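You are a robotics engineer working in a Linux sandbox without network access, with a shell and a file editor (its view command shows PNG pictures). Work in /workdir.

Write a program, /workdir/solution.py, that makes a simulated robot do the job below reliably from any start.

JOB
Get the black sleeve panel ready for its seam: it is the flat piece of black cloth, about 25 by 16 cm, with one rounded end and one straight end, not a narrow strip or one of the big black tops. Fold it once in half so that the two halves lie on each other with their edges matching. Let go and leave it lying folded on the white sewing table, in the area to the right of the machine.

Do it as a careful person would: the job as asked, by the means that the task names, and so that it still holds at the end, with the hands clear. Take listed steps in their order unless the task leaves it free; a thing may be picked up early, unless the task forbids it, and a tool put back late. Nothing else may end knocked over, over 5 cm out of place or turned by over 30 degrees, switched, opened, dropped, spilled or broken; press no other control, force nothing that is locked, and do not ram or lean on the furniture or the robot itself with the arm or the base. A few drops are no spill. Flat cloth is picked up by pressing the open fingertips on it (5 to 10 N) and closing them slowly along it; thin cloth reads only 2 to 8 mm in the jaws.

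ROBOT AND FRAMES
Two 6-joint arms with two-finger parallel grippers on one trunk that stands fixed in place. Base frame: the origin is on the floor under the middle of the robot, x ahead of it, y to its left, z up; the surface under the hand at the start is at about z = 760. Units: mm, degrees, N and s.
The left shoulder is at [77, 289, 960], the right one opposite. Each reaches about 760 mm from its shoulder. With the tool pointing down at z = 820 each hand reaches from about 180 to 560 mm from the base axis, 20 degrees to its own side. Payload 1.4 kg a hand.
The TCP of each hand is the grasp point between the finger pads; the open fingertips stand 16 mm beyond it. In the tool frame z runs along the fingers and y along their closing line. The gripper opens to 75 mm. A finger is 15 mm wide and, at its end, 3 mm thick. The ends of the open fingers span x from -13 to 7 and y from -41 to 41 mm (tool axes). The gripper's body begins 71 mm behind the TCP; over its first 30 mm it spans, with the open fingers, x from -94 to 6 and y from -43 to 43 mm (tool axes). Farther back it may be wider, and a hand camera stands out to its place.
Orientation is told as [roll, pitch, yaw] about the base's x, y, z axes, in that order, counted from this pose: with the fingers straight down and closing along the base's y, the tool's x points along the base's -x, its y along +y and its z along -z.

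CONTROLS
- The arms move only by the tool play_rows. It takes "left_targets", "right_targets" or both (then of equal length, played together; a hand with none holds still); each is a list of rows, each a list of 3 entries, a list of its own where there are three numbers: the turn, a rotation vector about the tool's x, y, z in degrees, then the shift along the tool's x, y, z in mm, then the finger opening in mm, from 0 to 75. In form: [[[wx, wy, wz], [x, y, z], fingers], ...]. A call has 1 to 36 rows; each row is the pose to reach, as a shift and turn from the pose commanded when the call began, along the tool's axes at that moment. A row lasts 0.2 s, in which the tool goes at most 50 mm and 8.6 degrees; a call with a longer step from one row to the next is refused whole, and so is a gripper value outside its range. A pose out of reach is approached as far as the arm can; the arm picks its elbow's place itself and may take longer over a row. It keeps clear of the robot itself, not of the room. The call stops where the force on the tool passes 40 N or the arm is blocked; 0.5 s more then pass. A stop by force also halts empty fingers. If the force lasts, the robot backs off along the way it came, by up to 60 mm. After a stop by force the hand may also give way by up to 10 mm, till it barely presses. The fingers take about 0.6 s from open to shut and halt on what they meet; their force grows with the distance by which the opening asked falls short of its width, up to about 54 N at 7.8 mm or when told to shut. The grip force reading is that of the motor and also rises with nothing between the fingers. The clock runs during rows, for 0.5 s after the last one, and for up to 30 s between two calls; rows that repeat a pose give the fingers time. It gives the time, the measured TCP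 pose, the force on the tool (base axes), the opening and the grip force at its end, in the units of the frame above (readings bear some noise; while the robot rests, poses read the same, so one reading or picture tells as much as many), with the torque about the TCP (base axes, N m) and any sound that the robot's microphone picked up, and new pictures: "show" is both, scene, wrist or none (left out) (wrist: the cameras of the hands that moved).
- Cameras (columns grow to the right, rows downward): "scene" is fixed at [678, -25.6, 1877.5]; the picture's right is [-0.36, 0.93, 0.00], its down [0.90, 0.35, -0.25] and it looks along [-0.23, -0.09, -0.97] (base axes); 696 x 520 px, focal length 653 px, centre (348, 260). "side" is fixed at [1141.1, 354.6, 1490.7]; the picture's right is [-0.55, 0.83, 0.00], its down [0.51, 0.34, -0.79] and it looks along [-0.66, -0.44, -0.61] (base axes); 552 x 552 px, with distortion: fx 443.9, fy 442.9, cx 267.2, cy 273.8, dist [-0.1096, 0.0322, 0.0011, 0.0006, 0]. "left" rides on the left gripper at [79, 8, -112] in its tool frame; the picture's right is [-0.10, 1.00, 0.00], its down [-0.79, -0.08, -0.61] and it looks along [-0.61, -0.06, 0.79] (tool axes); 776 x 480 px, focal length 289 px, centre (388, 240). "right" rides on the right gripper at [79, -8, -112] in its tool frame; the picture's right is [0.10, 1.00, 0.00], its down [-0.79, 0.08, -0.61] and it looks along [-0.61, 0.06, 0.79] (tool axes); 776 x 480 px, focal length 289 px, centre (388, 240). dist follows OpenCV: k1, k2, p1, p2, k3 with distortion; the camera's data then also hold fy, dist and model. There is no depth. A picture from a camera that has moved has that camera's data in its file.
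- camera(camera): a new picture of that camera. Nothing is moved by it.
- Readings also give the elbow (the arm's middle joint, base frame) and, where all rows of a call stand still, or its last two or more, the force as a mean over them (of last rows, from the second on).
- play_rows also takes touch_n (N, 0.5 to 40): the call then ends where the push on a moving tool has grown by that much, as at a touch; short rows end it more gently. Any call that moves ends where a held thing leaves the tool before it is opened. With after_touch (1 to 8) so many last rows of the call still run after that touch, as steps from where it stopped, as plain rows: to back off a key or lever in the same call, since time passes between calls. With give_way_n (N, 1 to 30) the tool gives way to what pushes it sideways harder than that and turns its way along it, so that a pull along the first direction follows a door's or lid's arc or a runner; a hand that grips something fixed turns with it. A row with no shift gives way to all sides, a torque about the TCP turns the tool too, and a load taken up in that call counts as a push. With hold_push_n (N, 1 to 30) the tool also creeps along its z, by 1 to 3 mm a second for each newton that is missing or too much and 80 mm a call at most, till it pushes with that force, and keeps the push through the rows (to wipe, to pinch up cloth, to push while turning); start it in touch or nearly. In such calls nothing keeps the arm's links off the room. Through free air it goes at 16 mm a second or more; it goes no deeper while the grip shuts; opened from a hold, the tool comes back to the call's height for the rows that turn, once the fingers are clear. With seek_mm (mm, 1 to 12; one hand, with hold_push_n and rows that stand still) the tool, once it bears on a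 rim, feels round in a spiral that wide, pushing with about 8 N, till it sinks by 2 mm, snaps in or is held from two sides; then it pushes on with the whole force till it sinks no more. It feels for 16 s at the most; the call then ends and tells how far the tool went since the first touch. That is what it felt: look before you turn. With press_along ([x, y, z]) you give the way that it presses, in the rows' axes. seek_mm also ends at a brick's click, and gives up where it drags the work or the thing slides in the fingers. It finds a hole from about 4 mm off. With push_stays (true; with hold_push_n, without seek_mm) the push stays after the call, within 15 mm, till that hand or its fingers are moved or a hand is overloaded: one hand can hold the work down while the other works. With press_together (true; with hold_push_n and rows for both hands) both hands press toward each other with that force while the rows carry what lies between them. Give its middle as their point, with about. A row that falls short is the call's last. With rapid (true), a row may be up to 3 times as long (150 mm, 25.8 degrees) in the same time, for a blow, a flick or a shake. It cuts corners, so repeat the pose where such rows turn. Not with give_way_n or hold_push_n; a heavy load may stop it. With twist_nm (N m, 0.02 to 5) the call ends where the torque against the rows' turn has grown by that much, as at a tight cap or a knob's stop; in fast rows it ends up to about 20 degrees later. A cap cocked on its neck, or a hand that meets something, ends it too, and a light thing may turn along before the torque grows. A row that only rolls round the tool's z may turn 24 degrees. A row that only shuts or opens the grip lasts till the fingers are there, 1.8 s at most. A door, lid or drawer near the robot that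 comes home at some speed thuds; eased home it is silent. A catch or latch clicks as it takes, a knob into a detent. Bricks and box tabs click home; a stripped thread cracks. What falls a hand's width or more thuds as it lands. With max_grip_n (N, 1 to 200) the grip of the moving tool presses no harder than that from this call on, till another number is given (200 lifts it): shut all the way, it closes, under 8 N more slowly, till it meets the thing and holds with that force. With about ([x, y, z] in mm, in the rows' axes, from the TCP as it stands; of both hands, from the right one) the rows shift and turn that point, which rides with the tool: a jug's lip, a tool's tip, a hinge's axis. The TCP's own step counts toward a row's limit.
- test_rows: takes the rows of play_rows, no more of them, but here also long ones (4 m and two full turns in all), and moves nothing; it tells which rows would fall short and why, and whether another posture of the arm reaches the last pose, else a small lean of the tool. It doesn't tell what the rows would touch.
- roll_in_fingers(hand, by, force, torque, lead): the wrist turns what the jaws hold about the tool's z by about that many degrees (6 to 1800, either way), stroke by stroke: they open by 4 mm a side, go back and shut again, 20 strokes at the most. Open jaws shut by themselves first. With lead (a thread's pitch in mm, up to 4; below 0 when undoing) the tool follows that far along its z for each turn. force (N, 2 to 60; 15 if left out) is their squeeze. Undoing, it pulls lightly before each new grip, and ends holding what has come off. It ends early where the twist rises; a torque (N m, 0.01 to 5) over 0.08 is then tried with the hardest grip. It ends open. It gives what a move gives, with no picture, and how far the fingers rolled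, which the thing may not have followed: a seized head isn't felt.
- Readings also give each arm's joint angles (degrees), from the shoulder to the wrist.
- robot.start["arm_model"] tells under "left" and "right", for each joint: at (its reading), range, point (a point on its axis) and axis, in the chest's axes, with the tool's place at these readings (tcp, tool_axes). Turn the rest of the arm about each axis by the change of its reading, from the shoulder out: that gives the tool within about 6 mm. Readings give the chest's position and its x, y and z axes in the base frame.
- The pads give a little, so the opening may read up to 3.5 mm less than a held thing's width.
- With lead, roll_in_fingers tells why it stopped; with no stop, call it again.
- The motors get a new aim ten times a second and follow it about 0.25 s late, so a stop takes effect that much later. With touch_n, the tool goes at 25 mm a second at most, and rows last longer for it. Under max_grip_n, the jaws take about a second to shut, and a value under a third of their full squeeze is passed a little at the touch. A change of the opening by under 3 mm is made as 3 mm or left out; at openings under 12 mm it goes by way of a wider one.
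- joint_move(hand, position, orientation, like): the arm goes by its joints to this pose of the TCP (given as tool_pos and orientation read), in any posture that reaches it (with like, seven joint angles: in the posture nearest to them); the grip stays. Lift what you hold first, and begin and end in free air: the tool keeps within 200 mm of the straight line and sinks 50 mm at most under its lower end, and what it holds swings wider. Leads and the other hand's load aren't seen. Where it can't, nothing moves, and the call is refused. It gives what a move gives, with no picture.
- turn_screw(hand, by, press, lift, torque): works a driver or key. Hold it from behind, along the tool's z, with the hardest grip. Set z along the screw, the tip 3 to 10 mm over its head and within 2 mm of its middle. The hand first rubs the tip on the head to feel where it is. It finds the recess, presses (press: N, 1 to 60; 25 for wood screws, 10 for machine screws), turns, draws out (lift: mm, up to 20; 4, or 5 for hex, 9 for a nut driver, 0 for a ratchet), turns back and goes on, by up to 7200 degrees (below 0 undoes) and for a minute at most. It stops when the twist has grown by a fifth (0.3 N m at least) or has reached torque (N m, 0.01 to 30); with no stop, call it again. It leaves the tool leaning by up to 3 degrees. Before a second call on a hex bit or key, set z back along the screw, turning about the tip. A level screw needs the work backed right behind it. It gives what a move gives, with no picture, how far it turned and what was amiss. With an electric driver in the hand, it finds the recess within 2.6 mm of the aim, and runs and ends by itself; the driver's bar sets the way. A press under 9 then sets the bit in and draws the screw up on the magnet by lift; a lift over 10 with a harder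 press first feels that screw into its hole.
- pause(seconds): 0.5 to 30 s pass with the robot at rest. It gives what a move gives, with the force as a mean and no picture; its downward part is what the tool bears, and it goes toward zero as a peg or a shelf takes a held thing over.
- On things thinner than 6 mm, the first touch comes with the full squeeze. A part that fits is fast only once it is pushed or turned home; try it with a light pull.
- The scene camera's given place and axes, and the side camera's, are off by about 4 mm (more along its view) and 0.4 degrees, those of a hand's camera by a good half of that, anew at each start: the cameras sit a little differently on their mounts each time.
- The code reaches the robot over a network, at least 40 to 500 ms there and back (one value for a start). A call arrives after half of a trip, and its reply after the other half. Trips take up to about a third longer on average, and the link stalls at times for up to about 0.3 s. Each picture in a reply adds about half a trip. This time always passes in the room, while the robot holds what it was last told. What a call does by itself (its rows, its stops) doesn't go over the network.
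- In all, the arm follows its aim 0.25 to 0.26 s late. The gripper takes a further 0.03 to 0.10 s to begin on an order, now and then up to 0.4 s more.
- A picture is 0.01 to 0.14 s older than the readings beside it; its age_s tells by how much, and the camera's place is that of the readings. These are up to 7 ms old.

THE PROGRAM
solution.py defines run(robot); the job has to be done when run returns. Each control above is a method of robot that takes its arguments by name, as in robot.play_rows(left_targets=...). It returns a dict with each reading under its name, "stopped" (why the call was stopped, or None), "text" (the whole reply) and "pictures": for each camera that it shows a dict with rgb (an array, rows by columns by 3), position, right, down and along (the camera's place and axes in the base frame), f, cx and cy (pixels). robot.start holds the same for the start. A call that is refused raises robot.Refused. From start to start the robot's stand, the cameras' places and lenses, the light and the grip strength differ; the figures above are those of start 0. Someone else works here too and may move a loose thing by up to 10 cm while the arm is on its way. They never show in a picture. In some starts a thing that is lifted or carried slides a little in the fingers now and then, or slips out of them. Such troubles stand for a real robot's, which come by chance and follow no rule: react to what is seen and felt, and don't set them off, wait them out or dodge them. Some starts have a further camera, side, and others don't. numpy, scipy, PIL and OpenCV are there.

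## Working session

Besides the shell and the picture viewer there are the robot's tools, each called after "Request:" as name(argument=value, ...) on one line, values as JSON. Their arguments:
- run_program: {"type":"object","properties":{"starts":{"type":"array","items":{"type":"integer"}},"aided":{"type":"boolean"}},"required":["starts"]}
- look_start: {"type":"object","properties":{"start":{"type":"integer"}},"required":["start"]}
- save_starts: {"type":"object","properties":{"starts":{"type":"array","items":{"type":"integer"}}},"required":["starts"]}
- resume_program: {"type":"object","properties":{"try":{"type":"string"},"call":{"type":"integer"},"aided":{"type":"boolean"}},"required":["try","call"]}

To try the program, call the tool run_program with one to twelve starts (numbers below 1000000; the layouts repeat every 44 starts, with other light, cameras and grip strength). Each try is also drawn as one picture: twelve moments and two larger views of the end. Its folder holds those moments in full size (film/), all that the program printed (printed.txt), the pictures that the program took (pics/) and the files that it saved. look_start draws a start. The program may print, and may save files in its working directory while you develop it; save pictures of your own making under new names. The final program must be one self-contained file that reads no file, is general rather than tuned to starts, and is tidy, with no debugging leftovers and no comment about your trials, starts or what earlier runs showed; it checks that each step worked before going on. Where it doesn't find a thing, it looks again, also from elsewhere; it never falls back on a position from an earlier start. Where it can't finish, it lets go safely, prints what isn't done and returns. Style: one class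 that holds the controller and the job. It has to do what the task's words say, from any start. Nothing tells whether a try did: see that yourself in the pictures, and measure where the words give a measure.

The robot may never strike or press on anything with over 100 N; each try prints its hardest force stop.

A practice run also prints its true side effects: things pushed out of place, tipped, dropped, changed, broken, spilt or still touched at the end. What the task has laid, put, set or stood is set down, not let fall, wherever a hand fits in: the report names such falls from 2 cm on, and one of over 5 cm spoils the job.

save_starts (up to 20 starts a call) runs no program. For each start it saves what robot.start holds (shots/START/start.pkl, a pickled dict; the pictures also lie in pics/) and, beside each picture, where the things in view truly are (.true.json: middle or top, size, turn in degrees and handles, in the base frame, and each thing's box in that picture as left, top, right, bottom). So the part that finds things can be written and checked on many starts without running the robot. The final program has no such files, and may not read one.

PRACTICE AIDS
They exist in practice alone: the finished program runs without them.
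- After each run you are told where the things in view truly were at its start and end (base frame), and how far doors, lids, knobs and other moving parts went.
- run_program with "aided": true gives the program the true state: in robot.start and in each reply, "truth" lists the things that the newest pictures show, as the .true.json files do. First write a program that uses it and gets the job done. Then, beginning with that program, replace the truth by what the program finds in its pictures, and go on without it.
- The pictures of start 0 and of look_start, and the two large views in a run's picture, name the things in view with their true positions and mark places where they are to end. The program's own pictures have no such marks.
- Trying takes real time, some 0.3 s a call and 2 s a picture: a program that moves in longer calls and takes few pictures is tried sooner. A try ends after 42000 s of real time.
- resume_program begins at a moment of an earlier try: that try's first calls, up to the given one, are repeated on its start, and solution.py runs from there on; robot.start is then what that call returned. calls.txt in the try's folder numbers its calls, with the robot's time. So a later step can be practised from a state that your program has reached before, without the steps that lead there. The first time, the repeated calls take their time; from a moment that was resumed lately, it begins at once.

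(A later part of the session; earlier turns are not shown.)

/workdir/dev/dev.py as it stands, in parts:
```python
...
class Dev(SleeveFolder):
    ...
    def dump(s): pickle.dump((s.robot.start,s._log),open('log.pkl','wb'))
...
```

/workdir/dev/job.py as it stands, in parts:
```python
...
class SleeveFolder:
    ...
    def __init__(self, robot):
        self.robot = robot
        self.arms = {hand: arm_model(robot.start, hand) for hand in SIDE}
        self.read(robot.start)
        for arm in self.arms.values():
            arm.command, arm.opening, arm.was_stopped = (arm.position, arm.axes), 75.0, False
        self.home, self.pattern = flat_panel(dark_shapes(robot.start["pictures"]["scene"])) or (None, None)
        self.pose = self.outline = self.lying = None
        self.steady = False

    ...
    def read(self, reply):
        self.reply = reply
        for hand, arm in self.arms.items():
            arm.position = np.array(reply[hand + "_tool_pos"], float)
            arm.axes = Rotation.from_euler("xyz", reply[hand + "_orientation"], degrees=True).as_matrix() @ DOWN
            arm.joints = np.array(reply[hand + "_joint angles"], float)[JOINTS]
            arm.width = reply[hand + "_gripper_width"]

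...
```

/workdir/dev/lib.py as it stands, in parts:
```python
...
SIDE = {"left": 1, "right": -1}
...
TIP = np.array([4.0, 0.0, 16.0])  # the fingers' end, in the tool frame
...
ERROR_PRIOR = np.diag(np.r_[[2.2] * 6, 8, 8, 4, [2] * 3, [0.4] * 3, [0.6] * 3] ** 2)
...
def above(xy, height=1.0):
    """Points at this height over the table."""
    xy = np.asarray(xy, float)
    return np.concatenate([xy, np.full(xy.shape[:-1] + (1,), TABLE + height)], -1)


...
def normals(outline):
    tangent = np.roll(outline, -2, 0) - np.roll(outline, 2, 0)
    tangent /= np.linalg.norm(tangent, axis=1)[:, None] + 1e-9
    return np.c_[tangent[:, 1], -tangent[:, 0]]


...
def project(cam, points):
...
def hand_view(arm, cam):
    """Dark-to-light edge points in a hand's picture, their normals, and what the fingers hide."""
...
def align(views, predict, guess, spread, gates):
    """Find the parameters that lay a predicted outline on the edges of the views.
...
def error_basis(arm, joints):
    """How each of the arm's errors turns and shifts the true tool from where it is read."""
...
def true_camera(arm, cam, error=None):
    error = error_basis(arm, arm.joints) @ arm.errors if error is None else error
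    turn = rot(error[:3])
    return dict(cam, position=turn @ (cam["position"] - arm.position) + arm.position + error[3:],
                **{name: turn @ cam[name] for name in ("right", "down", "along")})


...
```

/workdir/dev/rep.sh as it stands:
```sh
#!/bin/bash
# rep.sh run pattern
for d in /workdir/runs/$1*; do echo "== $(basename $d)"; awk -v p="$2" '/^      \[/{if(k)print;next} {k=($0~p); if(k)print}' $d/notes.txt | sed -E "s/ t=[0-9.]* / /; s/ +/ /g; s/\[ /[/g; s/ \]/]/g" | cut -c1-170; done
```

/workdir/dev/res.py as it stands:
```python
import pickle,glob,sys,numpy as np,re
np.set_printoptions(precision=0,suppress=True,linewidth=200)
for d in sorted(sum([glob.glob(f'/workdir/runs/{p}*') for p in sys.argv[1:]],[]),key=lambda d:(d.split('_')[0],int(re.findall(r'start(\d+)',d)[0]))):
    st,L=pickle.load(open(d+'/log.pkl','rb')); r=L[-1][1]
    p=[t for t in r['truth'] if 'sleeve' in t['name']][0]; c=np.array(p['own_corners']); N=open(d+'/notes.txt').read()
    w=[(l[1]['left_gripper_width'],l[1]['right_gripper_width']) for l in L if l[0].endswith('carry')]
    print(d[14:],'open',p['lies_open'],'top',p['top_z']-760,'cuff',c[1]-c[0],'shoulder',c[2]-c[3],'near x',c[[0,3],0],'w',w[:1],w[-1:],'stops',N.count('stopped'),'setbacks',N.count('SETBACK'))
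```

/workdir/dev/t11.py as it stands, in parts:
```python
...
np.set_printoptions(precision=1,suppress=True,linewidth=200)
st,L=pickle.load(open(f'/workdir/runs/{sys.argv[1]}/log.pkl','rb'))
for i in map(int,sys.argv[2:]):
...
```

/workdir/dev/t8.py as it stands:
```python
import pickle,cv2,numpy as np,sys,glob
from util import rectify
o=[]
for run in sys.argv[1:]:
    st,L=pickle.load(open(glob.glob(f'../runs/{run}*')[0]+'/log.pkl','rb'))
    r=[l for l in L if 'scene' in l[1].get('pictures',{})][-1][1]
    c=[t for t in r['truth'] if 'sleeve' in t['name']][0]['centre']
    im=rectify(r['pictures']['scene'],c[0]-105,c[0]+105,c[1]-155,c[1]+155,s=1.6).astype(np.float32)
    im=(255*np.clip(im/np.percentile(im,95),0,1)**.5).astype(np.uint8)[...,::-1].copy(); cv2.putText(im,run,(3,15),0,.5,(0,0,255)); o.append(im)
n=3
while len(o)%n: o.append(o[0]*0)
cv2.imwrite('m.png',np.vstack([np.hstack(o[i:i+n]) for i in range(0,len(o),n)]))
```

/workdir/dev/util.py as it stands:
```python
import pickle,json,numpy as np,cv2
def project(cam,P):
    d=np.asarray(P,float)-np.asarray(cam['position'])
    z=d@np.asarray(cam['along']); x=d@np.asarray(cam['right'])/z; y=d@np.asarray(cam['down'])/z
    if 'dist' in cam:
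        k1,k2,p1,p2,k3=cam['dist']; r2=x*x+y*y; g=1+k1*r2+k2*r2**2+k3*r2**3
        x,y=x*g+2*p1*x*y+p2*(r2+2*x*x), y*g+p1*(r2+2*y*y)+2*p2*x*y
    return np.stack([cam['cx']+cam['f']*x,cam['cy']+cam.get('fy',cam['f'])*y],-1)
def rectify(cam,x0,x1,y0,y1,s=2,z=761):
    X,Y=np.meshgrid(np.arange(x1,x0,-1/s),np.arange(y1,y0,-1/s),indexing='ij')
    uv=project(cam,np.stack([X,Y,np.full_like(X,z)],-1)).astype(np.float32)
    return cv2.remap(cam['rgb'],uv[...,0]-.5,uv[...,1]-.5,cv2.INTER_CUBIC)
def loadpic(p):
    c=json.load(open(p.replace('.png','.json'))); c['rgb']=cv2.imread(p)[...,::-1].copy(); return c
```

Request:
run_program(starts=[7,10,13,41,42,43], aided=true)

```text
start 7: the program ran to its end; ended at 112 s after 48 calls; force stops 0; side effects: none; picture: runs/016_start7/film.png
truly, at the start (base frame, mm): cut sleeve panel middle [480.0, -20.0, 761.0], its own corners [[414.0, -132.0, 761.0], [545.0, -131.0, 761.0], [559.0, 43.0, 761.0], [406.0, 51.0, 761.0]], 100% lying open; sewing table wing top [620.0, -20.0, 760.0], turned -90.0 degrees; feather trim middle [488.0, 280.0, 761.0], its own corners [[470.0, 409.0, 761.0], [470.0, 151.0, 761.0], [500.0, 149.0, 761.0], [500.0, 411.0, 761.0]], 100% lying open; feather trim middle [558.0, 275.0, 761.0], its own corners [[545.0, 401.0, 761.0], [550.0, 148.0, 761.0], [580.0, 152.0, 761.0], [575.0, 399.0, 761.0]], 100% lying open; table drawer middle [342.0, -50.0, 636.0], slid to 0.0 (shut 0.0, open 280.0); handwheel middle [565.0, 458.0, 910.0], turned to 0.0 degrees (shut 0.0, open 360.0); lint brush middle [680.0, 207.0, 765.0], turned -82.0 degrees
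truly, at the end (base frame, mm): cut sleeve panel middle [501.0, -26.0, 763.0], its own corners [[470.0, -136.0, 761.0], [477.0, -132.0, 770.0], [473.0, 38.0, 768.0], [472.0, 45.0, 761.0]], 53% lying open; sewing table wing top [620.0, -20.0, 760.0], turned -90.0 degrees; handwheel middle [565.0, 458.0, 910.0], turned to 0.0 degrees (shut 0.0, open 360.0); feather trim middle [488.0, 280.0, 761.0], its own corners [[470.0, 409.0, 761.0], [470.0, 151.0, 761.0], [500.0, 149.0, 761.0], [500.0, 411.0, 761.0]], 100% lying open; feather trim middle [558.0, 275.0, 761.0], its own corners [[545.0, 401.0, 761.0], [550.0, 148.0, 761.0], [580.0, 152.0, 761.0], [575.0, 399.0, 761.0]], 100% lying open; iron heat dial middle [625.0, -420.0, 848.0], turned to 0.0 degrees (shut 0.0, open 270.0)
truly, parts that move: table drawer slides from 0 (shut) to 280 (open) mm: 0 at the start, 0 to 0 on the way, 0 at the end; handwheel turns from 0 (shut) to 360 (open) degrees: 0 at the start, 0 to 0 on the way, 0 at the end; reverse lever turns from 0 (shut) to 24 (open) degrees: -0 at the start, -0 to -0 on the way, -0 at the end; iron heat dial turns from 0 (shut) to 270 (open) degrees: 0 at the start, 0 to 0 on the way, 0 at the end; side table isolator turns from 0 (shut) to 90 (open) degrees: 90 at the start, 90 to 90 on the way, 90 at the end
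The sleeve panel lies folded in half on the table.

start 10: the program ran to its end; ended at 122 s after 52 calls; force stops 0; side effects: none; picture: runs/016_start10/film.png
truly, at the start (base frame, mm): cut sleeve panel middle [480.0, -20.0, 761.0], its own corners [[414.0, -132.0, 761.0], [545.0, -131.0, 761.0], [559.0, 43.0, 761.0], [406.0, 50.0, 761.0]], 100% lying open; sewing table wing top [620.0, -20.0, 760.0], turned -90.0 degrees; feather trim middle [488.0, 280.0, 761.0], its own corners [[470.0, 409.0, 761.0], [470.0, 151.0, 761.0], [500.0, 149.0, 761.0], [500.0, 411.0, 761.0]], 100% lying open; table drawer middle [342.0, -50.0, 636.0], slid to 0.0 (shut 0.0, open 280.0); feather trim middle [558.0, 275.0, 761.0], its own corners [[545.0, 401.0, 761.0], [550.0, 148.0, 761.0], [580.0, 152.0, 761.0], [575.0, 399.0, 761.0]], 100% lying open; handwheel middle [565.0, 458.0, 910.0], turned to 0.0 degrees (shut 0.0, open 360.0); power switch middle [501.0, 542.0, 936.0], turned to 14.0 degrees (shut -14.0, open 14.0)
truly, at the end (base frame, mm): cut sleeve panel middle [520.0, -11.0, 763.0], its own corners [[472.0, -111.0, 761.0], [481.0, -111.0, 770.0], [501.0, 53.0, 774.0], [509.0, 65.0, 761.0]], 53% lying open; sewing table wing top [620.0, -20.0, 760.0], turned -90.0 degrees; reverse lever middle [481.0, 550.0, 816.0], turned to -0.0 degrees (shut 0.0, open 24.0); feather trim middle [488.0, 280.0, 761.0], its own corners [[470.0, 409.0, 761.0], [470.0, 151.0, 761.0], [500.0, 149.0, 761.0], [500.0, 411.0, 761.0]], 100% lying open; handwheel middle [565.0, 458.0, 910.0], turned to 0.0 degrees (shut 0.0, open 360.0); bobbin winder latch middle [570.0, 570.0, 993.0], turned to 0.0 degrees (shut 0.0, open 26.0); winder spindle middle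 [565.0, 600.0, 985.0], turned to 0.0 degrees (shut 0.0, open 360.0); feather trim middle [558.0, 275.0, 761.0], its own corners [[545.0, 401.0, 761.0], [550.0, 148.0, 761.0], [580.0, 152.0, 761.0], [575.0, 399.0, 761.0]], 100% lying open; iron heat dial middle [625.0, -420.0, 848.0], turned to 0.0 degrees (shut 0.0, open 270.0)
truly, parts that move: table drawer slides from 0 (shut) to 280 (open) mm: 0 at the start, 0 to 0 on the way, 0 at the end; handwheel turns from 0 (shut) to 360 (open) degrees: 0 at the start, 0 to 0 on the way, 0 at the end; power switch turns from -14 (shut) to 14 (open) degrees: 14 at the start, 14 to 14 on the way, 14 at the end; reverse lever turns from 0 (shut) to 24 (open) degrees: -0 at the start, -0 to -0 on the way, -0 at the end; needle lamp button slides from 0 (shut) to 3 (open) mm: -0 at the start, -0 to -0 on the way, -0 at the end; stitch length dial turns from -90 (shut) to 90 (open) degrees: 0 at the start, 0 to 0 on the way, 0 at the end; bobbin winder latch turns from 0 (shut) to 26 (open) degrees: 0 at the start, 0 to 0 on the way, 0 at the end; winder spindle turns from 0 (shut) to 360 (open) degrees: 0 at the start, 0 to 0 on the way, 0 at the end
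The sleeve panel lies folded in half on the table.

start 13: the program ran to its end; ended at 102 s after 48 calls; force stops 0; side effects: none; picture: runs/016_start13/film.png
truly, at the start (base frame, mm): cut sleeve panel middle [480.0, -20.0, 761.0], its own corners [[414.0, -132.0, 761.0], [545.0, -131.0, 761.0], [559.0, 43.0, 761.0], [406.0, 50.0, 761.0]], 100% lying open; sewing table wing top [620.0, -20.0, 760.0], turned -90.0 degrees; feather trim middle [488.0, 280.0, 761.0], its own corners [[470.0, 409.0, 761.0], [470.0, 151.0, 761.0], [500.0, 149.0, 761.0], [500.0, 411.0, 761.0]], 100% lying open; iron heat dial middle [625.0, -420.0, 848.0], turned to 0.0 degrees (shut 0.0, open 270.0); feather trim middle [558.0, 275.0, 761.0], its own corners [[545.0, 401.0, 761.0], [550.0, 148.0, 761.0], [580.0, 152.0, 761.0], [575.0, 399.0, 761.0]], 100% lying open; iron cord middle [671.0, -326.0, 769.0]; iron middle [610.0, -420.0, 845.0], turned 0.0 degrees; silicone iron rest middle [610.0, -420.0, 764.0], turned -90.0 degrees; handwheel middle [565.0, 458.0, 910.0], turned to 0.0 degrees (shut 0.0, open 360.0)
truly, at the end (base frame, mm): cut sleeve panel middle [508.0, -18.0, 763.0], its own corners [[482.0, -129.0, 761.0], [489.0, -124.0, 769.0], [477.0, 45.0, 770.0], [475.0, 53.0, 761.0]], 55% lying open; sewing table wing top [620.0, -20.0, 760.0], turned -90.0 degrees; handwheel middle [565.0, 458.0, 910.0], turned to 0.0 degrees (shut 0.0, open 360.0); feather trim middle [488.0, 280.0, 761.0], its own corners [[470.0, 409.0, 761.0], [470.0, 151.0, 761.0], [500.0, 149.0, 761.0], [500.0, 411.0, 761.0]], 100% lying open; bobbin winder latch middle [570.0, 570.0, 993.0], turned to 0.0 degrees (shut 0.0, open 26.0); winder spindle middle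 [565.0, 600.0, 985.0], turned to 0.0 degrees (shut 0.0, open 360.0); feather trim middle [558.0, 275.0, 761.0], its own corners [[545.0, 401.0, 761.0], [550.0, 148.0, 761.0], [580.0, 152.0, 761.0], [575.0, 399.0, 761.0]], 100% lying open; iron heat dial middle [625.0, -420.0, 848.0], turned to 0.0 degrees (shut 0.0, open 270.0)
truly, parts that move: iron heat dial turns from 0 (shut) to 270 (open) degrees: 0 at the start, 0 to 0 on the way, 0 at the end; handwheel turns from 0 (shut) to 360 (open) degrees: 0 at the start, 0 to 0 on the way, 0 at the end; reverse lever turns from 0 (shut) to 24 (open) degrees: -0 at the start, -0 to -0 on the way, -0 at the end; stitch length dial turns from -90 (shut) to 90 (open) degrees: 0 at the start, 0 to 0 on the way, 0 at the end; bobbin winder latch turns from 0 (shut) to 26 (open) degrees: 0 at the start, 0 to 0 on the way, 0 at the end; winder spindle turns from 0 (shut) to 360 (open) degrees: 0 at the start, 0 to 0 on the way, 0 at the end; side table isolator turns from 0 (shut) to 90 (open) degrees: 90 at the start, 90 to 90 on the way, 90 at the end
The sleeve panel lies folded in half on the table.

start 41: the program ran to its end; ended at 123 s after 50 calls; force stops 0; side effects: none; picture: runs/016_start41/film.png
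truly, at the start (base frame, mm): cut sleeve panel middle [430.0, -20.0, 761.0], its own corners [[364.0, -132.0, 761.0], [495.0, -131.0, 761.0], [509.0, 43.0, 761.0], [356.0, 51.0, 761.0]], 100% lying open; sewing table wing top [570.0, -20.0, 760.0], turned -90.0 degrees; feather trim middle [438.0, 280.0, 761.0], its own corners [[420.0, 409.0, 761.0], [420.0, 151.0, 761.0], [450.0, 149.0, 761.0], [450.0, 411.0, 761.0]], 100% lying open; feather trim middle [508.0, 275.0, 761.0], its own corners [[495.0, 401.0, 761.0], [500.0, 148.0, 761.0], [530.0, 152.0, 761.0], [525.0, 399.0, 761.0]], 100% lying open; handwheel middle [515.0, 458.0, 910.0], turned to 0.0 degrees (shut 0.0, open 360.0); iron cord middle [621.0, -326.0, 769.0]; iron heat dial middle [575.0, -420.0, 848.0], turned to 0.0 degrees (shut 0.0, open 270.0); lint brush middle [630.0, 207.0, 765.0], turned -82.0 degrees; iron middle [560.0, -420.0, 845.0], turned 0.0 degrees; silicone iron rest middle [560.0, -420.0, 764.0], turned -90.0 degrees
truly, at the end (base frame, mm): cut sleeve panel middle [454.0, -21.0, 763.0], its own corners [[433.0, -133.0, 761.0], [438.0, -129.0, 771.0], [423.0, 38.0, 771.0], [419.0, 48.0, 761.0]], 52% lying open; sewing table wing top [570.0, -20.0, 760.0], turned -90.0 degrees; reverse lever middle [431.0, 550.0, 816.0], turned to -0.0 degrees (shut 0.0, open 24.0); handwheel middle [515.0, 458.0, 910.0], turned to 0.0 degrees (shut 0.0, open 360.0); feather trim middle [438.0, 280.0, 761.0], its own corners [[420.0, 409.0, 761.0], [420.0, 151.0, 761.0], [450.0, 149.0, 761.0], [450.0, 411.0, 761.0]], 100% lying open; iron heat dial middle [575.0, -420.0, 848.0], turned to 0.0 degrees (shut 0.0, open 270.0); feather trim middle [508.0, 275.0, 761.0], its own corners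 [[495.0, 401.0, 761.0], [500.0, 148.0, 761.0], [530.0, 152.0, 761.0], [525.0, 399.0, 761.0]], 100% lying open; iron middle [560.0, -420.0, 845.0], turned 0.0 degrees; silicone iron rest middle [560.0, -420.0, 764.0], turned -90.0 degrees; empty bobbin middle [594.0, 414.0, 768.0], turned -90.0 degrees; empty bobbin middle [594.0, 380.0, 768.0], turned -90.0 degrees
truly, parts that move: handwheel turns from 0 (shut) to 360 (open) degrees: 0 at the start, 0 to 0 on the way, 0 at the end; iron heat dial turns from 0 (shut) to 270 (open) degrees: 0 at the start, 0 to 0 on the way, 0 at the end; reverse lever turns from 0 (shut) to 24 (open) degrees: -0 at the start, -0 to -0 on the way, -0 at the end; stitch length dial turns from -90 (shut) to 90 (open) degrees: 0 at the start, 0 to 0 on the way, 0 at the end; side table isolator turns from 0 (shut) to 90 (open) degrees: 90 at the start, 90 to 90 on the way, 90 at the end
The sleeve panel lies folded in half on the table.

start 42: the program ran to its end; ended at 115 s after 52 calls; force stops 0; side effects: none; picture: runs/016_start42/film.png
truly, at the start (base frame, mm): cut sleeve panel middle [430.0, -20.0, 761.0], its own corners [[364.0, -132.0, 761.0], [495.0, -131.0, 761.0], [509.0, 43.0, 761.0], [356.0, 50.0, 761.0]], 100% lying open; sewing table wing top [570.0, -20.0, 760.0], turned -90.0 degrees; feather trim middle [438.0, 280.0, 761.0], its own corners [[420.0, 409.0, 761.0], [420.0, 151.0, 761.0], [450.0, 149.0, 761.0], [450.0, 411.0, 761.0]], 100% lying open; feather trim middle [508.0, 275.0, 761.0], its own corners [[495.0, 401.0, 761.0], [500.0, 148.0, 761.0], [530.0, 152.0, 761.0], [525.0, 399.0, 761.0]], 100% lying open; lint brush middle [630.0, 207.0, 765.0], turned -82.0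 degrees; handwheel middle [515.0, 458.0, 910.0], turned to 0.0 degrees (shut 0.0, open 360.0); empty bobbin middle [594.0, 380.0, 768.0], turned -90.0 degrees; bobbin middle [624.0, 346.0, 768.0], turned -90.0 degrees; bobbin tray middle [610.0, 380.0, 767.0], turned -90.0 degrees; empty bobbin middle [594.0, 414.0, 768.0], turned -90.0 degrees; power switch middle [451.0, 542.0, 936.0], turned to 14.0 degrees (shut -14.0, open 14.0); bobbin middle [627.0, 410.0, 768.0], turned -90.0 degrees; reverse lever middle [431.0, 550.0, 816.0], turned to -0.0 degrees (shut 0.0, open 24.0); iron heat dial middle [575.0, -420.0, 848.0], turned to 0.0 degrees (shut 0.0, open 270.0); needle lamp button middle [452.0, 576.0, 936.0], slid to -0.0 (shut 0.0, open 3.0); stitch length dial middle [453.0, 570.0, 858.0], turned to 0.0 degrees (shut -90.0, open 90.0)
truly, at the end (base frame, mm): cut sleeve panel middle [444.0, -26.0, 763.0], its own corners [[404.0, -132.0, 761.0], [419.0, -132.0, 770.0], [423.0, 37.0, 773.0], [419.0, 49.0, 761.0]], 53% lying open; sewing table wing top [570.0, -20.0, 760.0], turned -90.0 degrees; power switch middle [451.0, 542.0, 936.0], turned to 14.0 degrees (shut -14.0, open 14.0); reverse lever middle [431.0, 550.0, 816.0], turned to -0.0 degrees (shut 0.0, open 24.0); needle lamp button middle [452.0, 576.0, 936.0], slid to -0.0 (shut 0.0, open 3.0); stitch length dial middle [453.0, 570.0, 858.0], turned to 0.0 degrees (shut -90.0, open 90.0); sew button middle [452.0, 605.0, 936.0], slid to -0.0 (shut 0.0, open 3.0); handwheel middle [515.0, 458.0, 910.0], turned to 0.0 degrees (shut 0.0, open 360.0); feather trim middle [438.0, 280.0, 761.0], its own corners [[420.0, 409.0, 761.0], [420.0, 151.0, 761.0], [450.0, 149.0, 761.0], [450.0, 411.0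, 761.0]], 100% lying open; bobbin winder latch middle [520.0, 570.0, 993.0], turned to 0.0 degrees (shut 0.0, open 26.0); winder spindle middle [515.0, 600.0, 985.0], turned to 0.0 degrees (shut 0.0, open 360.0); iron heat dial middle [575.0, -420.0, 848.0], turned to 0.0 degrees (shut 0.0, open 270.0); feather trim middle [508.0, 275.0, 761.0], its own corners [[495.0, 401.0, 761.0], [500.0, 148.0, 761.0], [530.0, 152.0, 761.0], [525.0, 399.0, 761.0]], 100% lying open; iron middle [560.0, -420.0, 845.0], turned 0.0 degrees; silicone iron rest middle [560.0, -420.0, 764.0], turned -90.0 degrees; empty bobbin middle [594.0, 414.0, 768.0], turned -90.0 degrees
truly, parts that move: handwheel turns from 0 (shut) to 360 (open) degrees: 0 at the start, 0 to 0 on the way, 0 at the end; power switch turns from -14 (shut) to 14 (open) degrees: 14 at the start, 14 to 14 on the way, 14 at the end; reverse lever turns from 0 (shut) to 24 (open) degrees: -0 at the start, -0 to -0 on the way, -0 at the end; iron heat dial turns from 0 (shut) to 270 (open) degrees: 0 at the start, 0 to 0 on the way, 0 at the end; needle lamp button slides from 0 (shut) to 3 (open) mm: -0 at the start, -0 to -0 on the way, -0 at the end; stitch length dial turns from -90 (shut) to 90 (open) degrees: 0 at the start, 0 to 0 on the way, 0 at the end; sew button slides from 0 (shut) to 3 (open) mm: -0 at the start, -0 to -0 on the way, -0 at the end; bobbin winder latch turns from 0 (shut) to 26 (open) degrees: 0 at the start, 0 to 0 on the way, 0 at the end
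The sleeve panel lies folded in half on the table.

start 43: the program ran to its end; ended at 129 s after 52 calls; force stops 0; side effects: none; picture: runs/016_start43/film.png
truly, at the start (base frame, mm): cut sleeve panel middle [430.0, -20.0, 761.0], its own corners [[364.0, -132.0, 761.0], [495.0, -131.0, 761.0], [509.0, 43.0, 761.0], [356.0, 50.0, 761.0]], 100% lying open; sewing table wing top [570.0, -20.0, 760.0], turned -90.0 degrees; iron heat dial middle [575.0, -420.0, 848.0], turned to 0.0 degrees (shut 0.0, open 270.0); iron cord middle [621.0, -326.0, 769.0]; iron middle [560.0, -420.0, 845.0], turned 0.0 degrees; feather trim middle [438.0, 280.0, 761.0], its own corners [[420.0, 409.0, 761.0], [420.0, 151.0, 761.0], [450.0, 149.0, 761.0], [450.0, 411.0, 761.0]], 100% lying open; silicone iron rest middle [560.0, -420.0, 764.0], turned -90.0 degrees; feather trim middle [508.0, 275.0, 761.0], its own corners [[495.0, 401.0, 761.0], [500.0, 148.0, 761.0], [530.0, 152.0, 761.0], [525.0, 399.0, 761.0]], 100% lying open
truly, at the end (base frame, mm): cut sleeve panel middle [450.0, -30.0, 763.0], its own corners [[424.0, -139.0, 761.0], [436.0, -127.0, 771.0], [423.0, 29.0, 772.0], [416.0, 41.0, 761.0]], 54% lying open; sewing table wing top [570.0, -20.0, 760.0], turned -90.0 degrees; handwheel middle [515.0, 458.0, 910.0], turned to 0.0 degrees (shut 0.0, open 360.0); feather trim middle [438.0, 280.0, 761.0], its own corners [[420.0, 409.0, 761.0], [420.0, 151.0, 761.0], [450.0, 149.0, 761.0], [450.0, 411.0, 761.0]], 100% lying open; bobbin winder latch middle [520.0, 570.0, 993.0], turned to 0.0 degrees (shut 0.0, open 26.0); winder spindle middle [515.0, 600.0, 985.0], turned to 0.0 degrees (shut 0.0, open 360.0); iron heat dial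 middle [575.0, -420.0, 848.0], turned to 0.0 degrees (shut 0.0, open 270.0); feather trim middle [508.0, 275.0, 761.0], its own corners [[495.0, 401.0, 761.0], [500.0, 148.0, 761.0], [530.0, 152.0, 761.0], [525.0, 399.0, 761.0]], 100% lying open; iron middle [560.0, -420.0, 845.0], turned 0.0 degrees; silicone iron rest middle [560.0, -420.0, 764.0], turned -90.0 degrees; empty bobbin middle [594.0, 414.0, 768.0], turned -90.0 degrees; empty bobbin middle [594.0, 380.0, 768.0], turned -90.0 degrees; feather trim middle [451.0, 732.0, 762.0], its own corners [[415.0, 772.0, 763.0], [408.0, 635.0, 761.0], [546.0, 745.0, 763.0], [538.0, 754.0, 763.0]], 100% lying open; bobbin tray middle [610.0, 380.0, 767.0], turned -90.0 degrees
truly, parts that move: iron heat dial turns from 0 (shut) to 270 (open) degrees: 0 at the start, 0 to 0 on the way, 0 at the end; reverse lever turns from 0 (shut) to 24 (open) degrees: -0 at the start, -0 to -0 on the way, -0 at the end; handwheel turns from 0 (shut) to 360 (open) degrees: 0 at the start, 0 to 0 on the way, 0 at the end; bobbin winder latch turns from 0 (shut) to 26 (open) degrees: 0 at the start, 0 to 0 on the way, 0 at the end; winder spindle turns from 0 (shut) to 360 (open) degrees: 0 at the start, 0 to 0 on the way, 0 at the end; side table isolator turns from 0 (shut) to 90 (open) degrees: 90 at the start, 90 to 90 on the way, 90 at the end
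The sleeve panel lies folded in half on the table.
```

```bash
cd /workdir/dev; ./rep.sh 016 'SURVEY|INJECT|stopped|SETB|Trace|Error'; python3 res.py 016; python3 t8.py 016_start{7,10,13,41,42,43}
```

```text
== 016_start10
 SURVEY flat [0.3 482.5 -15.4] area 1.0 lying 1.0
INJECT (3, 5, ['left', 'right'])
SETBACK the cloth did not stay in the fingers
 SURVEY flat [4. 541.1 -10.4] area 0.962 lying 0.89
 SURVEY flat [-0.6 489.4 -13.8] area 0.961 lying 0.89
SETBACK the panel was not seen where it was expected
 SURVEY flat [-0.7 489.4 -13.8] area 0.961 lying 0.89
 SURVEY folded [-15.1 563.6 -16.6] area 0.458 lying 0.89
== 016_start13
 SURVEY flat [-0. 483.4 -13.3] area 1.0 lying 1.0
SETBACK the panel was not seen where it was expected
 SURVEY flat [0. 483.4 -13.3] area 1.0 lying 1.0
INJECT (1, 3, ['right'])
SETBACK the cloth did not stay in the fingers
 SURVEY flat [-0.8 485.5 -9.6] area 0.941 lying 0.85
 SURVEY folded [-0.3 550.4 -11.] area 0.475 lying 0.85
== 016_start41
 SURVEY flat [-0.5 429.8 -16.] area 1.0 lying 1.0
INJECT (2, 6, ['left'])
SETBACK the cloth did not stay in the fingers
 SURVEY flat [13.1 489.2 -42.7] area 0.96 lying 0.88
 SURVEY flat [1.5 429.5 -17.5] area 0.963 lying 0.89
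 SURVEY folded [0.9 494. -17.8] area 0.482 lying 0.89
== 016_start42
 SURVEY flat [-0.3 433. -24.1] area 1.0 lying 1.0
INJECT (3, 5, ['right'])
SETBACK the cloth did not stay in the fingers
 SURVEY flat [1.6 502. -6.2] area 0.947 lying 0.81
 SURVEY flat [-0.3 440.9 -21.6] area 0.961 lying 0.91
 SURVEY folded [-5.6 487.1 -33.8] area 0.484 lying 0.91
== 016_start43
 SURVEY flat [-0. 423.1 -19.1] area 1.0 lying 1.0
INJECT (4, 1, ['left'])
SETBACK the cloth did not stay in the fingers
 SURVEY flat [10.5 492.7 -49.2] area 0.948 lying 0.85
 SURVEY flat [-0. 425.5 -21.4] area 0.951 lying 0.85
 SURVEY folded [2.5 485.6 -26.] area 0.468 lying 0.85
== 016_start7
 SURVEY flat [-0.2 484.3 -25.8] area 1.0 lying 1.0
INJECT (4, 1, ['right'])
SETBACK the cloth did not stay in the fingers
 SURVEY flat [-2.7 551.5 -19.9] area 0.96 lying 0.88
 SURVEY flat [-1.6 486.6 -25.3] area 0.962 lying 0.89
 SURVEY folded [-3.5 546. -32.5] area 0.476 lying 0.89
016_start7 open 0.53 top 12.0 cuff [7. 4. 9.] shoulder [ 1. -7.  7.] near x [470. 472.] w [(1.6, 1.6)] [(1.6, 1.6)] stops 0 setbacks 1
016_start10 open 0.53 top 14.0 cuff [9. 0. 9.] shoulder [ -8. -12.  13.] near x [472. 509.] w [(1.6, 1.6)] [(1.6, 1.6)] stops 0 setbacks 2
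016_start13 open 0.55 top 12.0 cuff [7. 5. 8.] shoulder [ 2. -8.  9.] near x [482. 475.] w [(1.6, 1.6)] [(1.6, 1.6)] stops 0 setbacks 2
016_start41 open 0.52 top 11.0 cuff [ 5.  4. 10.] shoulder [  4. -10.  10.] near x [433. 419.] w [(1.8, 1.8)] [(1.8, 1.8)] stops 0 setbacks 1
016_start42 open 0.53 top 13.0 cuff [15.  0.  9.] shoulder [  4. -12.  12.] near x [404. 419.] w [(1.5, 1.9)] [(1.9, 1.5)] stops 0 setbacks 1
016_start43 open 0.54 top 12.0 cuff [12. 12. 10.] shoulder [  7. -12.  11.] near x [424. 416.] w [(1.6, 1.6)] [(1.6, 1.6)] stops 0 setbacks 1
```

```bash
cd /workdir/dev; ./rep.sh 016_start13 '.' | head -32; ./rep.sh 016_start10 '.' | tail -48
```

```text
== 016_start13
#1 survey.park |l [199.5 429. 929.6] Fz 3 w 75.2 g 0 |r [197.1 -428.2 928.5] Fz 1 w 75.2 g 0
 [[414,-132,1],[545,-131,1],[559,43,1],[406,50,1]] top 1 open 1.0
 SURVEY flat [-0. 483.4 -13.3] area 1.0 lying 1.0
#2 fold.sight |l [485.5 81.8 869.6] Fz -2 w 28.0 g 0 |r [486.3 -150.7 870.7] Fz -1 w 28.4 g 0
 cal True share 1.00 rms 0.17
 cal True share 1.00 rms 0.21
 still True
#3 fold.sight |l [504.1 37.4 814.1] Fz 2 w 28.0 g 0 |r [505.2 -106.2 815.3] Fz 2 w 28.4 g 0
 cal True share 1.00 rms 0.30
 cal True share 1.00 rms 0.28
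#4 fold.sight |l [549.7 37.5 799.5] Fz -1 w 28.0 g 0 |r [539. -105. 806.7] Fz 1 w 28.4 g 0
 cal True share 0.83 rms 0.36
 cal True share 1.00 rms 0.29
#5 pinch.sight |l [554.3 36.9 770.9] Fz 1 w 28.0 g 0 |r [540.6 -105.1 769.1] Fz 0 w 28.4 g 0
 cal False share 0.40 rms 0.70
 cal True share 1.00 rms 0.28
SETBACK the panel was not seen where it was expected
#6 survey.park |l [551.3 37.7 846.2] Fz 1 w 28.0 g 0 |r [541.3 -111.9 850.2] Fz -2 w 28.4 g 0
#7 survey.park |l [196.4 430.5 924.8] Fz -1 w 28.0 g 0 |r [199.2 -430.9 929.] Fz 1 w 28.4 g 0
 SURVEY flat [0. 483.4 -13.3] area 1.0 lying 1.0
#8 fold.sight |l [486.1 81.2 870.1] Fz -1 w 28.0 g 0 |r [487.3 -150.8 871.] Fz -1 w 28.4 g 0
 cal True share 1.00 rms 0.17
 cal True share 1.00 rms 0.23
#9 fold.sight |l [504.8 37.9 813.3] Fz 3 w 28.0 g 0 |r [504.7 -105.4 814.7] Fz 2 w 28.4 g 0
 cal True share 1.00 rms 0.29
 cal True share 1.00 rms 0.30
#10 fold.sight |l [547.3 39.3 802.8] Fz -0 w 28.0 g 0 |r [538.5 -105.6 805.6] Fz -1 w 28.4 g 0
 cal False share 0.25 rms 0.91
 cal True share 1.00 rms 0.30
#11 pinch.sight |l [549.3 38.2 760.2] Fz -0 w 28.0 g 0 |r [540.3 -105.8 770.] Fz -0 w 28.4 g 0
 cal True share 0.76 rms 0.57
 still True
#26 fold.sight |l [511.6 36.2 816.2] Fz 3 w 28.1 g 0 |r [509.6 -108. 813.8] Fz 2 w 28.1 g 0
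 cal True share 0.98 rms 0.69
 cal True share 0.96 rms 0.50
#27 fold.sight |l [546.4 37.8 806.2] Fz -1 w 28.1 g 0 |r [538.5 -108.4 805.4] Fz -0 w 28.1 g 0
 cal False share 0.95 rms 0.82
 cal True share 0.99 rms 0.33
SETBACK the panel was not seen where it was expected
#28 survey.park |l [546.8 38.2 877.2] Fz 1 w 28.1 g 0 |r [540.7 -106.7 888.1] Fz -2 w 28.1 g 0
#29 survey.park |l [198.6 429.6 929.3] Fz 0 w 28.1 g 0 |r [201.5 -431.6 929.4] Fz -0 w 28.1 g 0
 SURVEY flat [-0.7 489.4 -13.8] area 0.961 lying 0.89
#30 fold.sight |l [494.5 81.4 870.9] Fz -1 w 28.1 g 0 |r [490.4 -151.9 869.1] Fz -2 w 28.1 g 0
 cal True share 1.00 rms 0.33
 cal True share 1.00 rms 0.26
#31 fold.sight |l [512.1 35.8 816.3] Fz 4 w 28.1 g 0 |r [509.5 -107.1 813.6] Fz 2 w 28.1 g 0
 cal True share 0.98 rms 0.69
 cal True share 0.96 rms 0.49
#32 fold.sight |l [547.5 38.6 803.3] Fz -1 w 28.1 g 0 |r [537.6 -108.9 805.9] Fz -0 w 28.1 g 0
 cal True share 0.89 rms 0.78
 cal True share 0.98 rms 0.31
#33 pinch.sight |l [551.7 36.6 769.1] Fz 0 w 28.1 g 0 |r [539.3 -108.9 768.5] Fz 1 w 28.1 g 0
 cal True share 0.96 rms 0.60
 cal True share 0.97 rms 0.32
#34 pinch.press |l [550.8 37.2 759.1] Fz 9 w 27.9 g 0 |r [539.6 -108.8 759.3] Fz 9 w 27.9 g 0
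 [[422,-130,1],[543,-128,1],[559,42,2],[416,52,1]] top 10 open 1.0
#35 pinch.fingers |l [550.7 36.9 759.1] Fz 8 w 1.6 g 59 |r [538.1 -108.8 759.1] Fz 9 w 1.6 g 54
 [[427,-127,1],[534,-127,2],[548,40,0],[432,54,1]] top 15 open 0.9
#36 c.carry |l [552.9 33.8 791.9] Fz 0 w 1.6 g 59 |r [538.6 -107.2 782.1] Fz -2 w 1.6 g 53
 [[429,-123,1],[534,-126,21],[546,40,28],[440,58,1]] top 40 open 0.86
#37 c.carry |l [551.9 35.6 840.1] Fz 0 w 1.6 g 59 |r [549.4 -105.7 831.1] Fz -0 w 1.6 g 53
 [[473,-114,1],[544,-125,71],[550,41,77],[511,63,1]] top 89 open 0.49
#38 c.carry |l [535.2 36.9 840.9] Fz -2 w 1.6 g 59 |r [534.2 -105.8 830.7] Fz -2 w 1.6 g 54
 [[474,-114,1],[529,-125,71],[532,42,79],[511,63,1]] top 90 open 0.45
 track None [-13.7 565.1 -19.7] share 0.86 rms 0.85
#39 c.carry |l [531.3 40.4 800.] Fz 1 w 1.6 g 58 |r [506.3 -101.2 793.8] Fz 2 w 1.6 g 53
 [[472,-113,1],[500,-119,34],[531,45,40],[510,64,1]] top 50 open 0.53
 track None [-15.1 563.6 -16.6] share 0.95 rms 0.98
#40 fold |l [517. 47.6 772.4] Fz 2 w 1.6 g 60 |r [490.1 -95.1 770.9] Fz 1 w 1.6 g 53
 [[472,-112,1],[484,-113,11],[516,50,12],[509,65,1]] top 24 open 0.51
#41 fold.settle |l [518.9 47.1 773.5] Fz 4 w 1.6 g 59 |r [494.5 -94. 774.7] Fz 2 w 1.6 g 53
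 [[472,-111,1],[488,-112,14],[518,49,13],[510,65,1]] top 26 open 0.5
#42 fold.fingers |l [519.2 46.3 774.1] Fz 0 w 11.7 g 0 |r [494.7 -94.1 774.9] Fz 0 w 11.7 g 0
 [[472,-111,1],[491,-110,19],[514,52,19],[510,65,1]] top 23 open 0.52
#43 fold |l [488.5 55.6 796.] Fz -4 w 11.7 g 0 |r [464.4 -87.3 798.1] Fz -4 w 11.7 g 0
 [[472,-111,1],[481,-111,10],[501,53,14],[509,65,1]] top 14 open 0.53
#44 survey.park |l [490.3 55.6 872.5] Fz -3 w 11.7 g 0 |r [465.3 -88.4 874.3] Fz -3 w 11.7 g 0
#45 survey.park |l [200.5 429.8 932.4] Fz -1 w 11.7 g 0 |r [199.2 -427.9 933.5] Fz -2 w 11.7 g 0
 SURVEY folded [-15.1 563.6 -16.6] area 0.458 lying 0.89
```

View /workdir/dev/m.png

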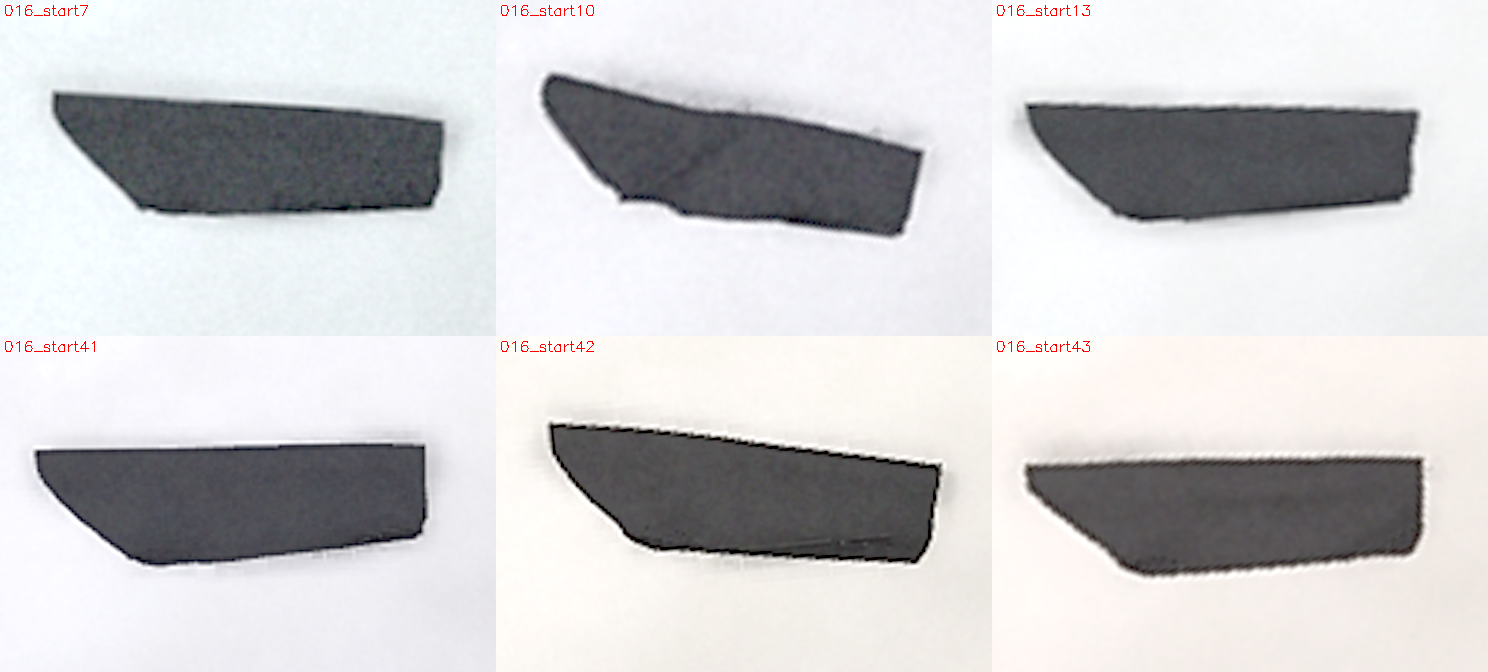

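```bash
cd /workdir/dev; cat > t13.py <<'E'
import pickle,sys,numpy as np
exec(open('lib.py').read())
st,L=pickle.load(open(f'/workdir/runs/{sys.argv[1]}/log.pkl','rb')); out=[]
for k in sys.argv[2:]:
    i=int(k[1:]); h={'l':'left','r':'right'}[k[0]]
    tag,r,arms,s=L[i-1]; a=SimpleNamespace(**arms[h]); cam=r['pictures'][h]; print(k,cam.get('age_s'))
    e,n,hid=hand_view(a,cam); im=cam['rgb'][...,::-1].copy()
    im[hid]=(im[hid]*.7+np.array([60,0,0])).astype(np.uint8)
    for p in e.astype(int): im[p[1],p[0]]=(0,255,0)
    for p in project(true_camera(a,cam),above(s['outline'])): cv2.circle(im,tuple(np.clip(p,-999,9999).round().astype(int).tolist()),1,(0,0,255),-1)
    cv2.putText(im,k,(5,25),0,.8,(0,0,255),2); out.append(im)
if len(out)%2: out.append(out[0]*0)
cv2.imwrite('m.png',np.vstack([np.hstack(out[i:i+2]) for i in range(0,len(out),2)]))
E
python3 t13.py 016_start13 l4 l5 l10 l11
```

```text
l4 0.043
l5 0.045
l10 0.041
l11 0.03
```

View /workdir/dev/m.png

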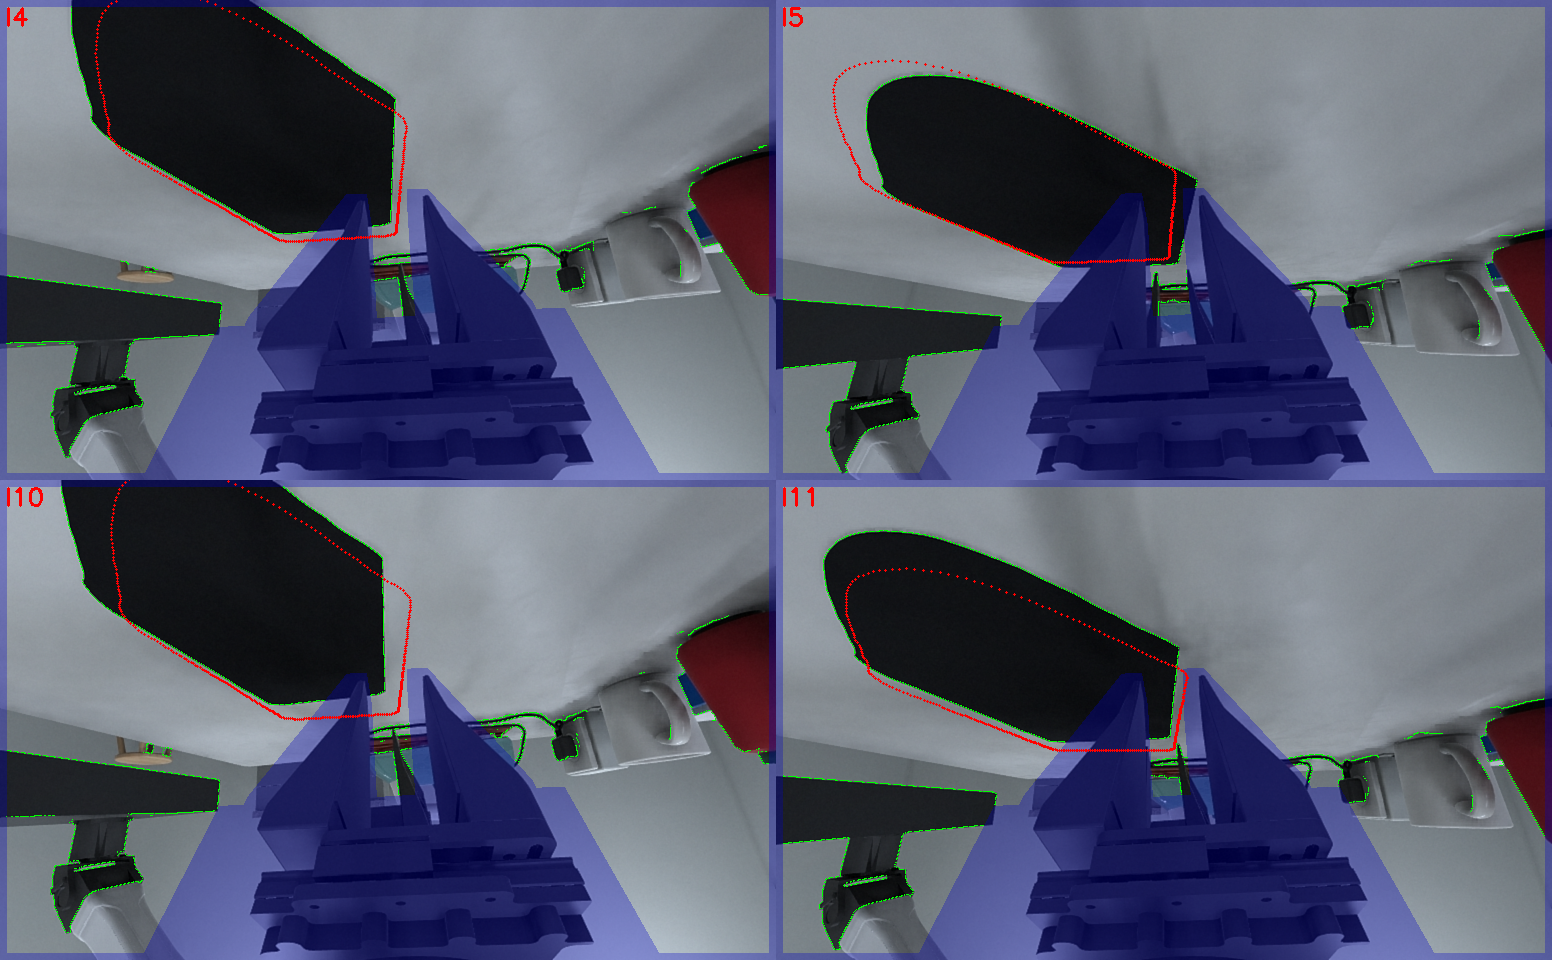

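```bash
cd /workdir/dev; cat > t14.py <<'E'
import pickle,sys,glob,numpy as np
exec(open('lib.py').read())
np.set_printoptions(precision=1,suppress=True,linewidth=200)
from multiprocessing import Pool
def meas(d):
    st,L=pickle.load(open(d+'/log.pkl','rb')); out={}
    idx=[i for i,l in enumerate(L) if 'left' in l[1].get('pictures',{}) and 'right' in l[1]['pictures'] and 'sight' in l[0]][:4]
    if len(idx)<4 or 'slide' in L[idx[0]][0]: return None
    for h in SIDE:
        rows=[]
        for i in idx:
            tag,r,arms,s=L[i]; a=SimpleNamespace(**arms[h]); cam=r['pictures'][h]; o=s['outline']
            B=error_basis(a,a.joints); rim,outs=above(o),above(o+normals(o))
            def predict(e):
                t=true_camera(a,cam,e); return [(project(t,rim),project(t,outs))]
            f=align([hand_view(a,cam)],predict,B@a.errors,np.diag(np.r_[[5.]*3,[15.]*3]**2),[60,40,25,15,8,4,2.5,2])
            rows.append((B,f.x,f.information,f.share,f.rms,a.axes,a.joints))
        out[h]=rows
    return d[14:],out
if __name__=='__main__':
    ds=sorted(sum([glob.glob(f'/workdir/runs/{p}*') for p in ('010','011','012','014','015','016')],[]))
    R=[r for r in Pool(4).map(meas,ds) if r]; pickle.dump(R,open('cal.pkl','wb'))
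    print(len(R),min(x[3] for _,o in R for h in o for x in o[h]),max(x[4] for _,o in R for h in o for x in o[h]))
E
python3 t14.py
cat > t15.py <<'E'
import pickle,sys,numpy as np
exec(open('lib.py').read())
np.set_printoptions(precision=1,suppress=True,linewidth=200)
R=pickle.load(open('cal.pkl','rb')); seen=set(); R=[r for r in R if not (r[0].split('_')[1] in seen or seen.add(r[0].split('_')[1]))]
def tip(e,ax): return e[3:]+np.cross(np.radians(e[:3]),ax@TIP)
def replay(P0,Q,show=False):
    inn=[];res=[]
    for n,o in R:
        for h in o:
            x=np.zeros(len(P0));P=P0; a=[];b=[]
            for B,z,I,sh,rms,ax,j in o[h]:
                S=B@P@B.T+Q; Si=np.linalg.inv(S); C=np.linalg.inv(I+Si); news=C@I@(z-B@x)
                K=P@B.T@Si; a.append(tip(news,ax)); x=x+K@news; P=P-K@(S-C)@K.T; b.append(tip(z-B@x,ax))
            inn.append(a);res.append(b)
            if show and np.linalg.norm(a,axis=1)[2:].max()>4: print(n,h,np.array(a)[1:].ravel(),'res',b[-1],'elbow',[r[6][2] for r in o[h]])
    inn=np.linalg.norm(inn,axis=2);res=np.linalg.norm(res,axis=2)
    print('inn rms',np.sqrt((inn**2).mean(0)),'max',inn.max(0),'res rms',np.sqrt((res**2).mean(0)),'max',res.max(0))
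print(len(R))
replay(ERROR_PRIOR,np.diag(np.r_[[.15]*3,[.7]*3]**2),True)
replay(ERROR_PRIOR,np.diag(np.r_[[.3]*3,[1.5]*3]**2))
replay(ERROR_PRIOR,np.diag(np.r_[[.05]*3,[.3]*3]**2))
for sag in (1.5,3):
  replay(np.diag(np.r_[[2.2] * 6, 8, 8, 4, [2] * 3, [0.4] * 3, [sag] * 3] ** 2),np.diag(np.r_[[.15]*3,[.7]*3]**2))
E
python3 t15.py
```

```text
23 0.9525691699604744 0.4321780230559935
18
016_start13 left [ 1.9 -0.3 -1.5  3.8 -5.3  8.9 -8.7  3.1 -6.1] res [-4.9  1.1 -3.3] elbow [np.float64(68.2), np.float64(121.9), np.float64(31.8), np.float64(32.8)]
inn rms [8.7 4.1 3.4 2.3] max [15.8 10.5 11.  11.1] res rms [0.3 0.3 1.3 1.4] max [0.6 0.5 1.8 6.1]
inn rms [8.7 4.2 3.5 2.5] max [15.8 10.8 10.9 10.3] res rms [0.4 0.6 1.6 1.5] max [0.8 1.4 3.  5.8]
inn rms [8.7 4.  3.4 2. ] max [15.8 10.4 11.4 11.1] res rms [0.2 0.1 1.  1.3] max [0.5 0.3 1.5 5.9]
inn rms [8.7 4.  3.4 2.3] max [15.8 10.4 11.2 11.3] res rms [0.3 0.3 1.2 1.4] max [0.6 0.5 1.8 6.1]
inn rms [8.7 4.  3.6 2.3] max [15.9 10.1 11.3 11.4] res rms [0.2 0.3 1.2 1.3] max [0.5 0.5 1.8 6.1]
```

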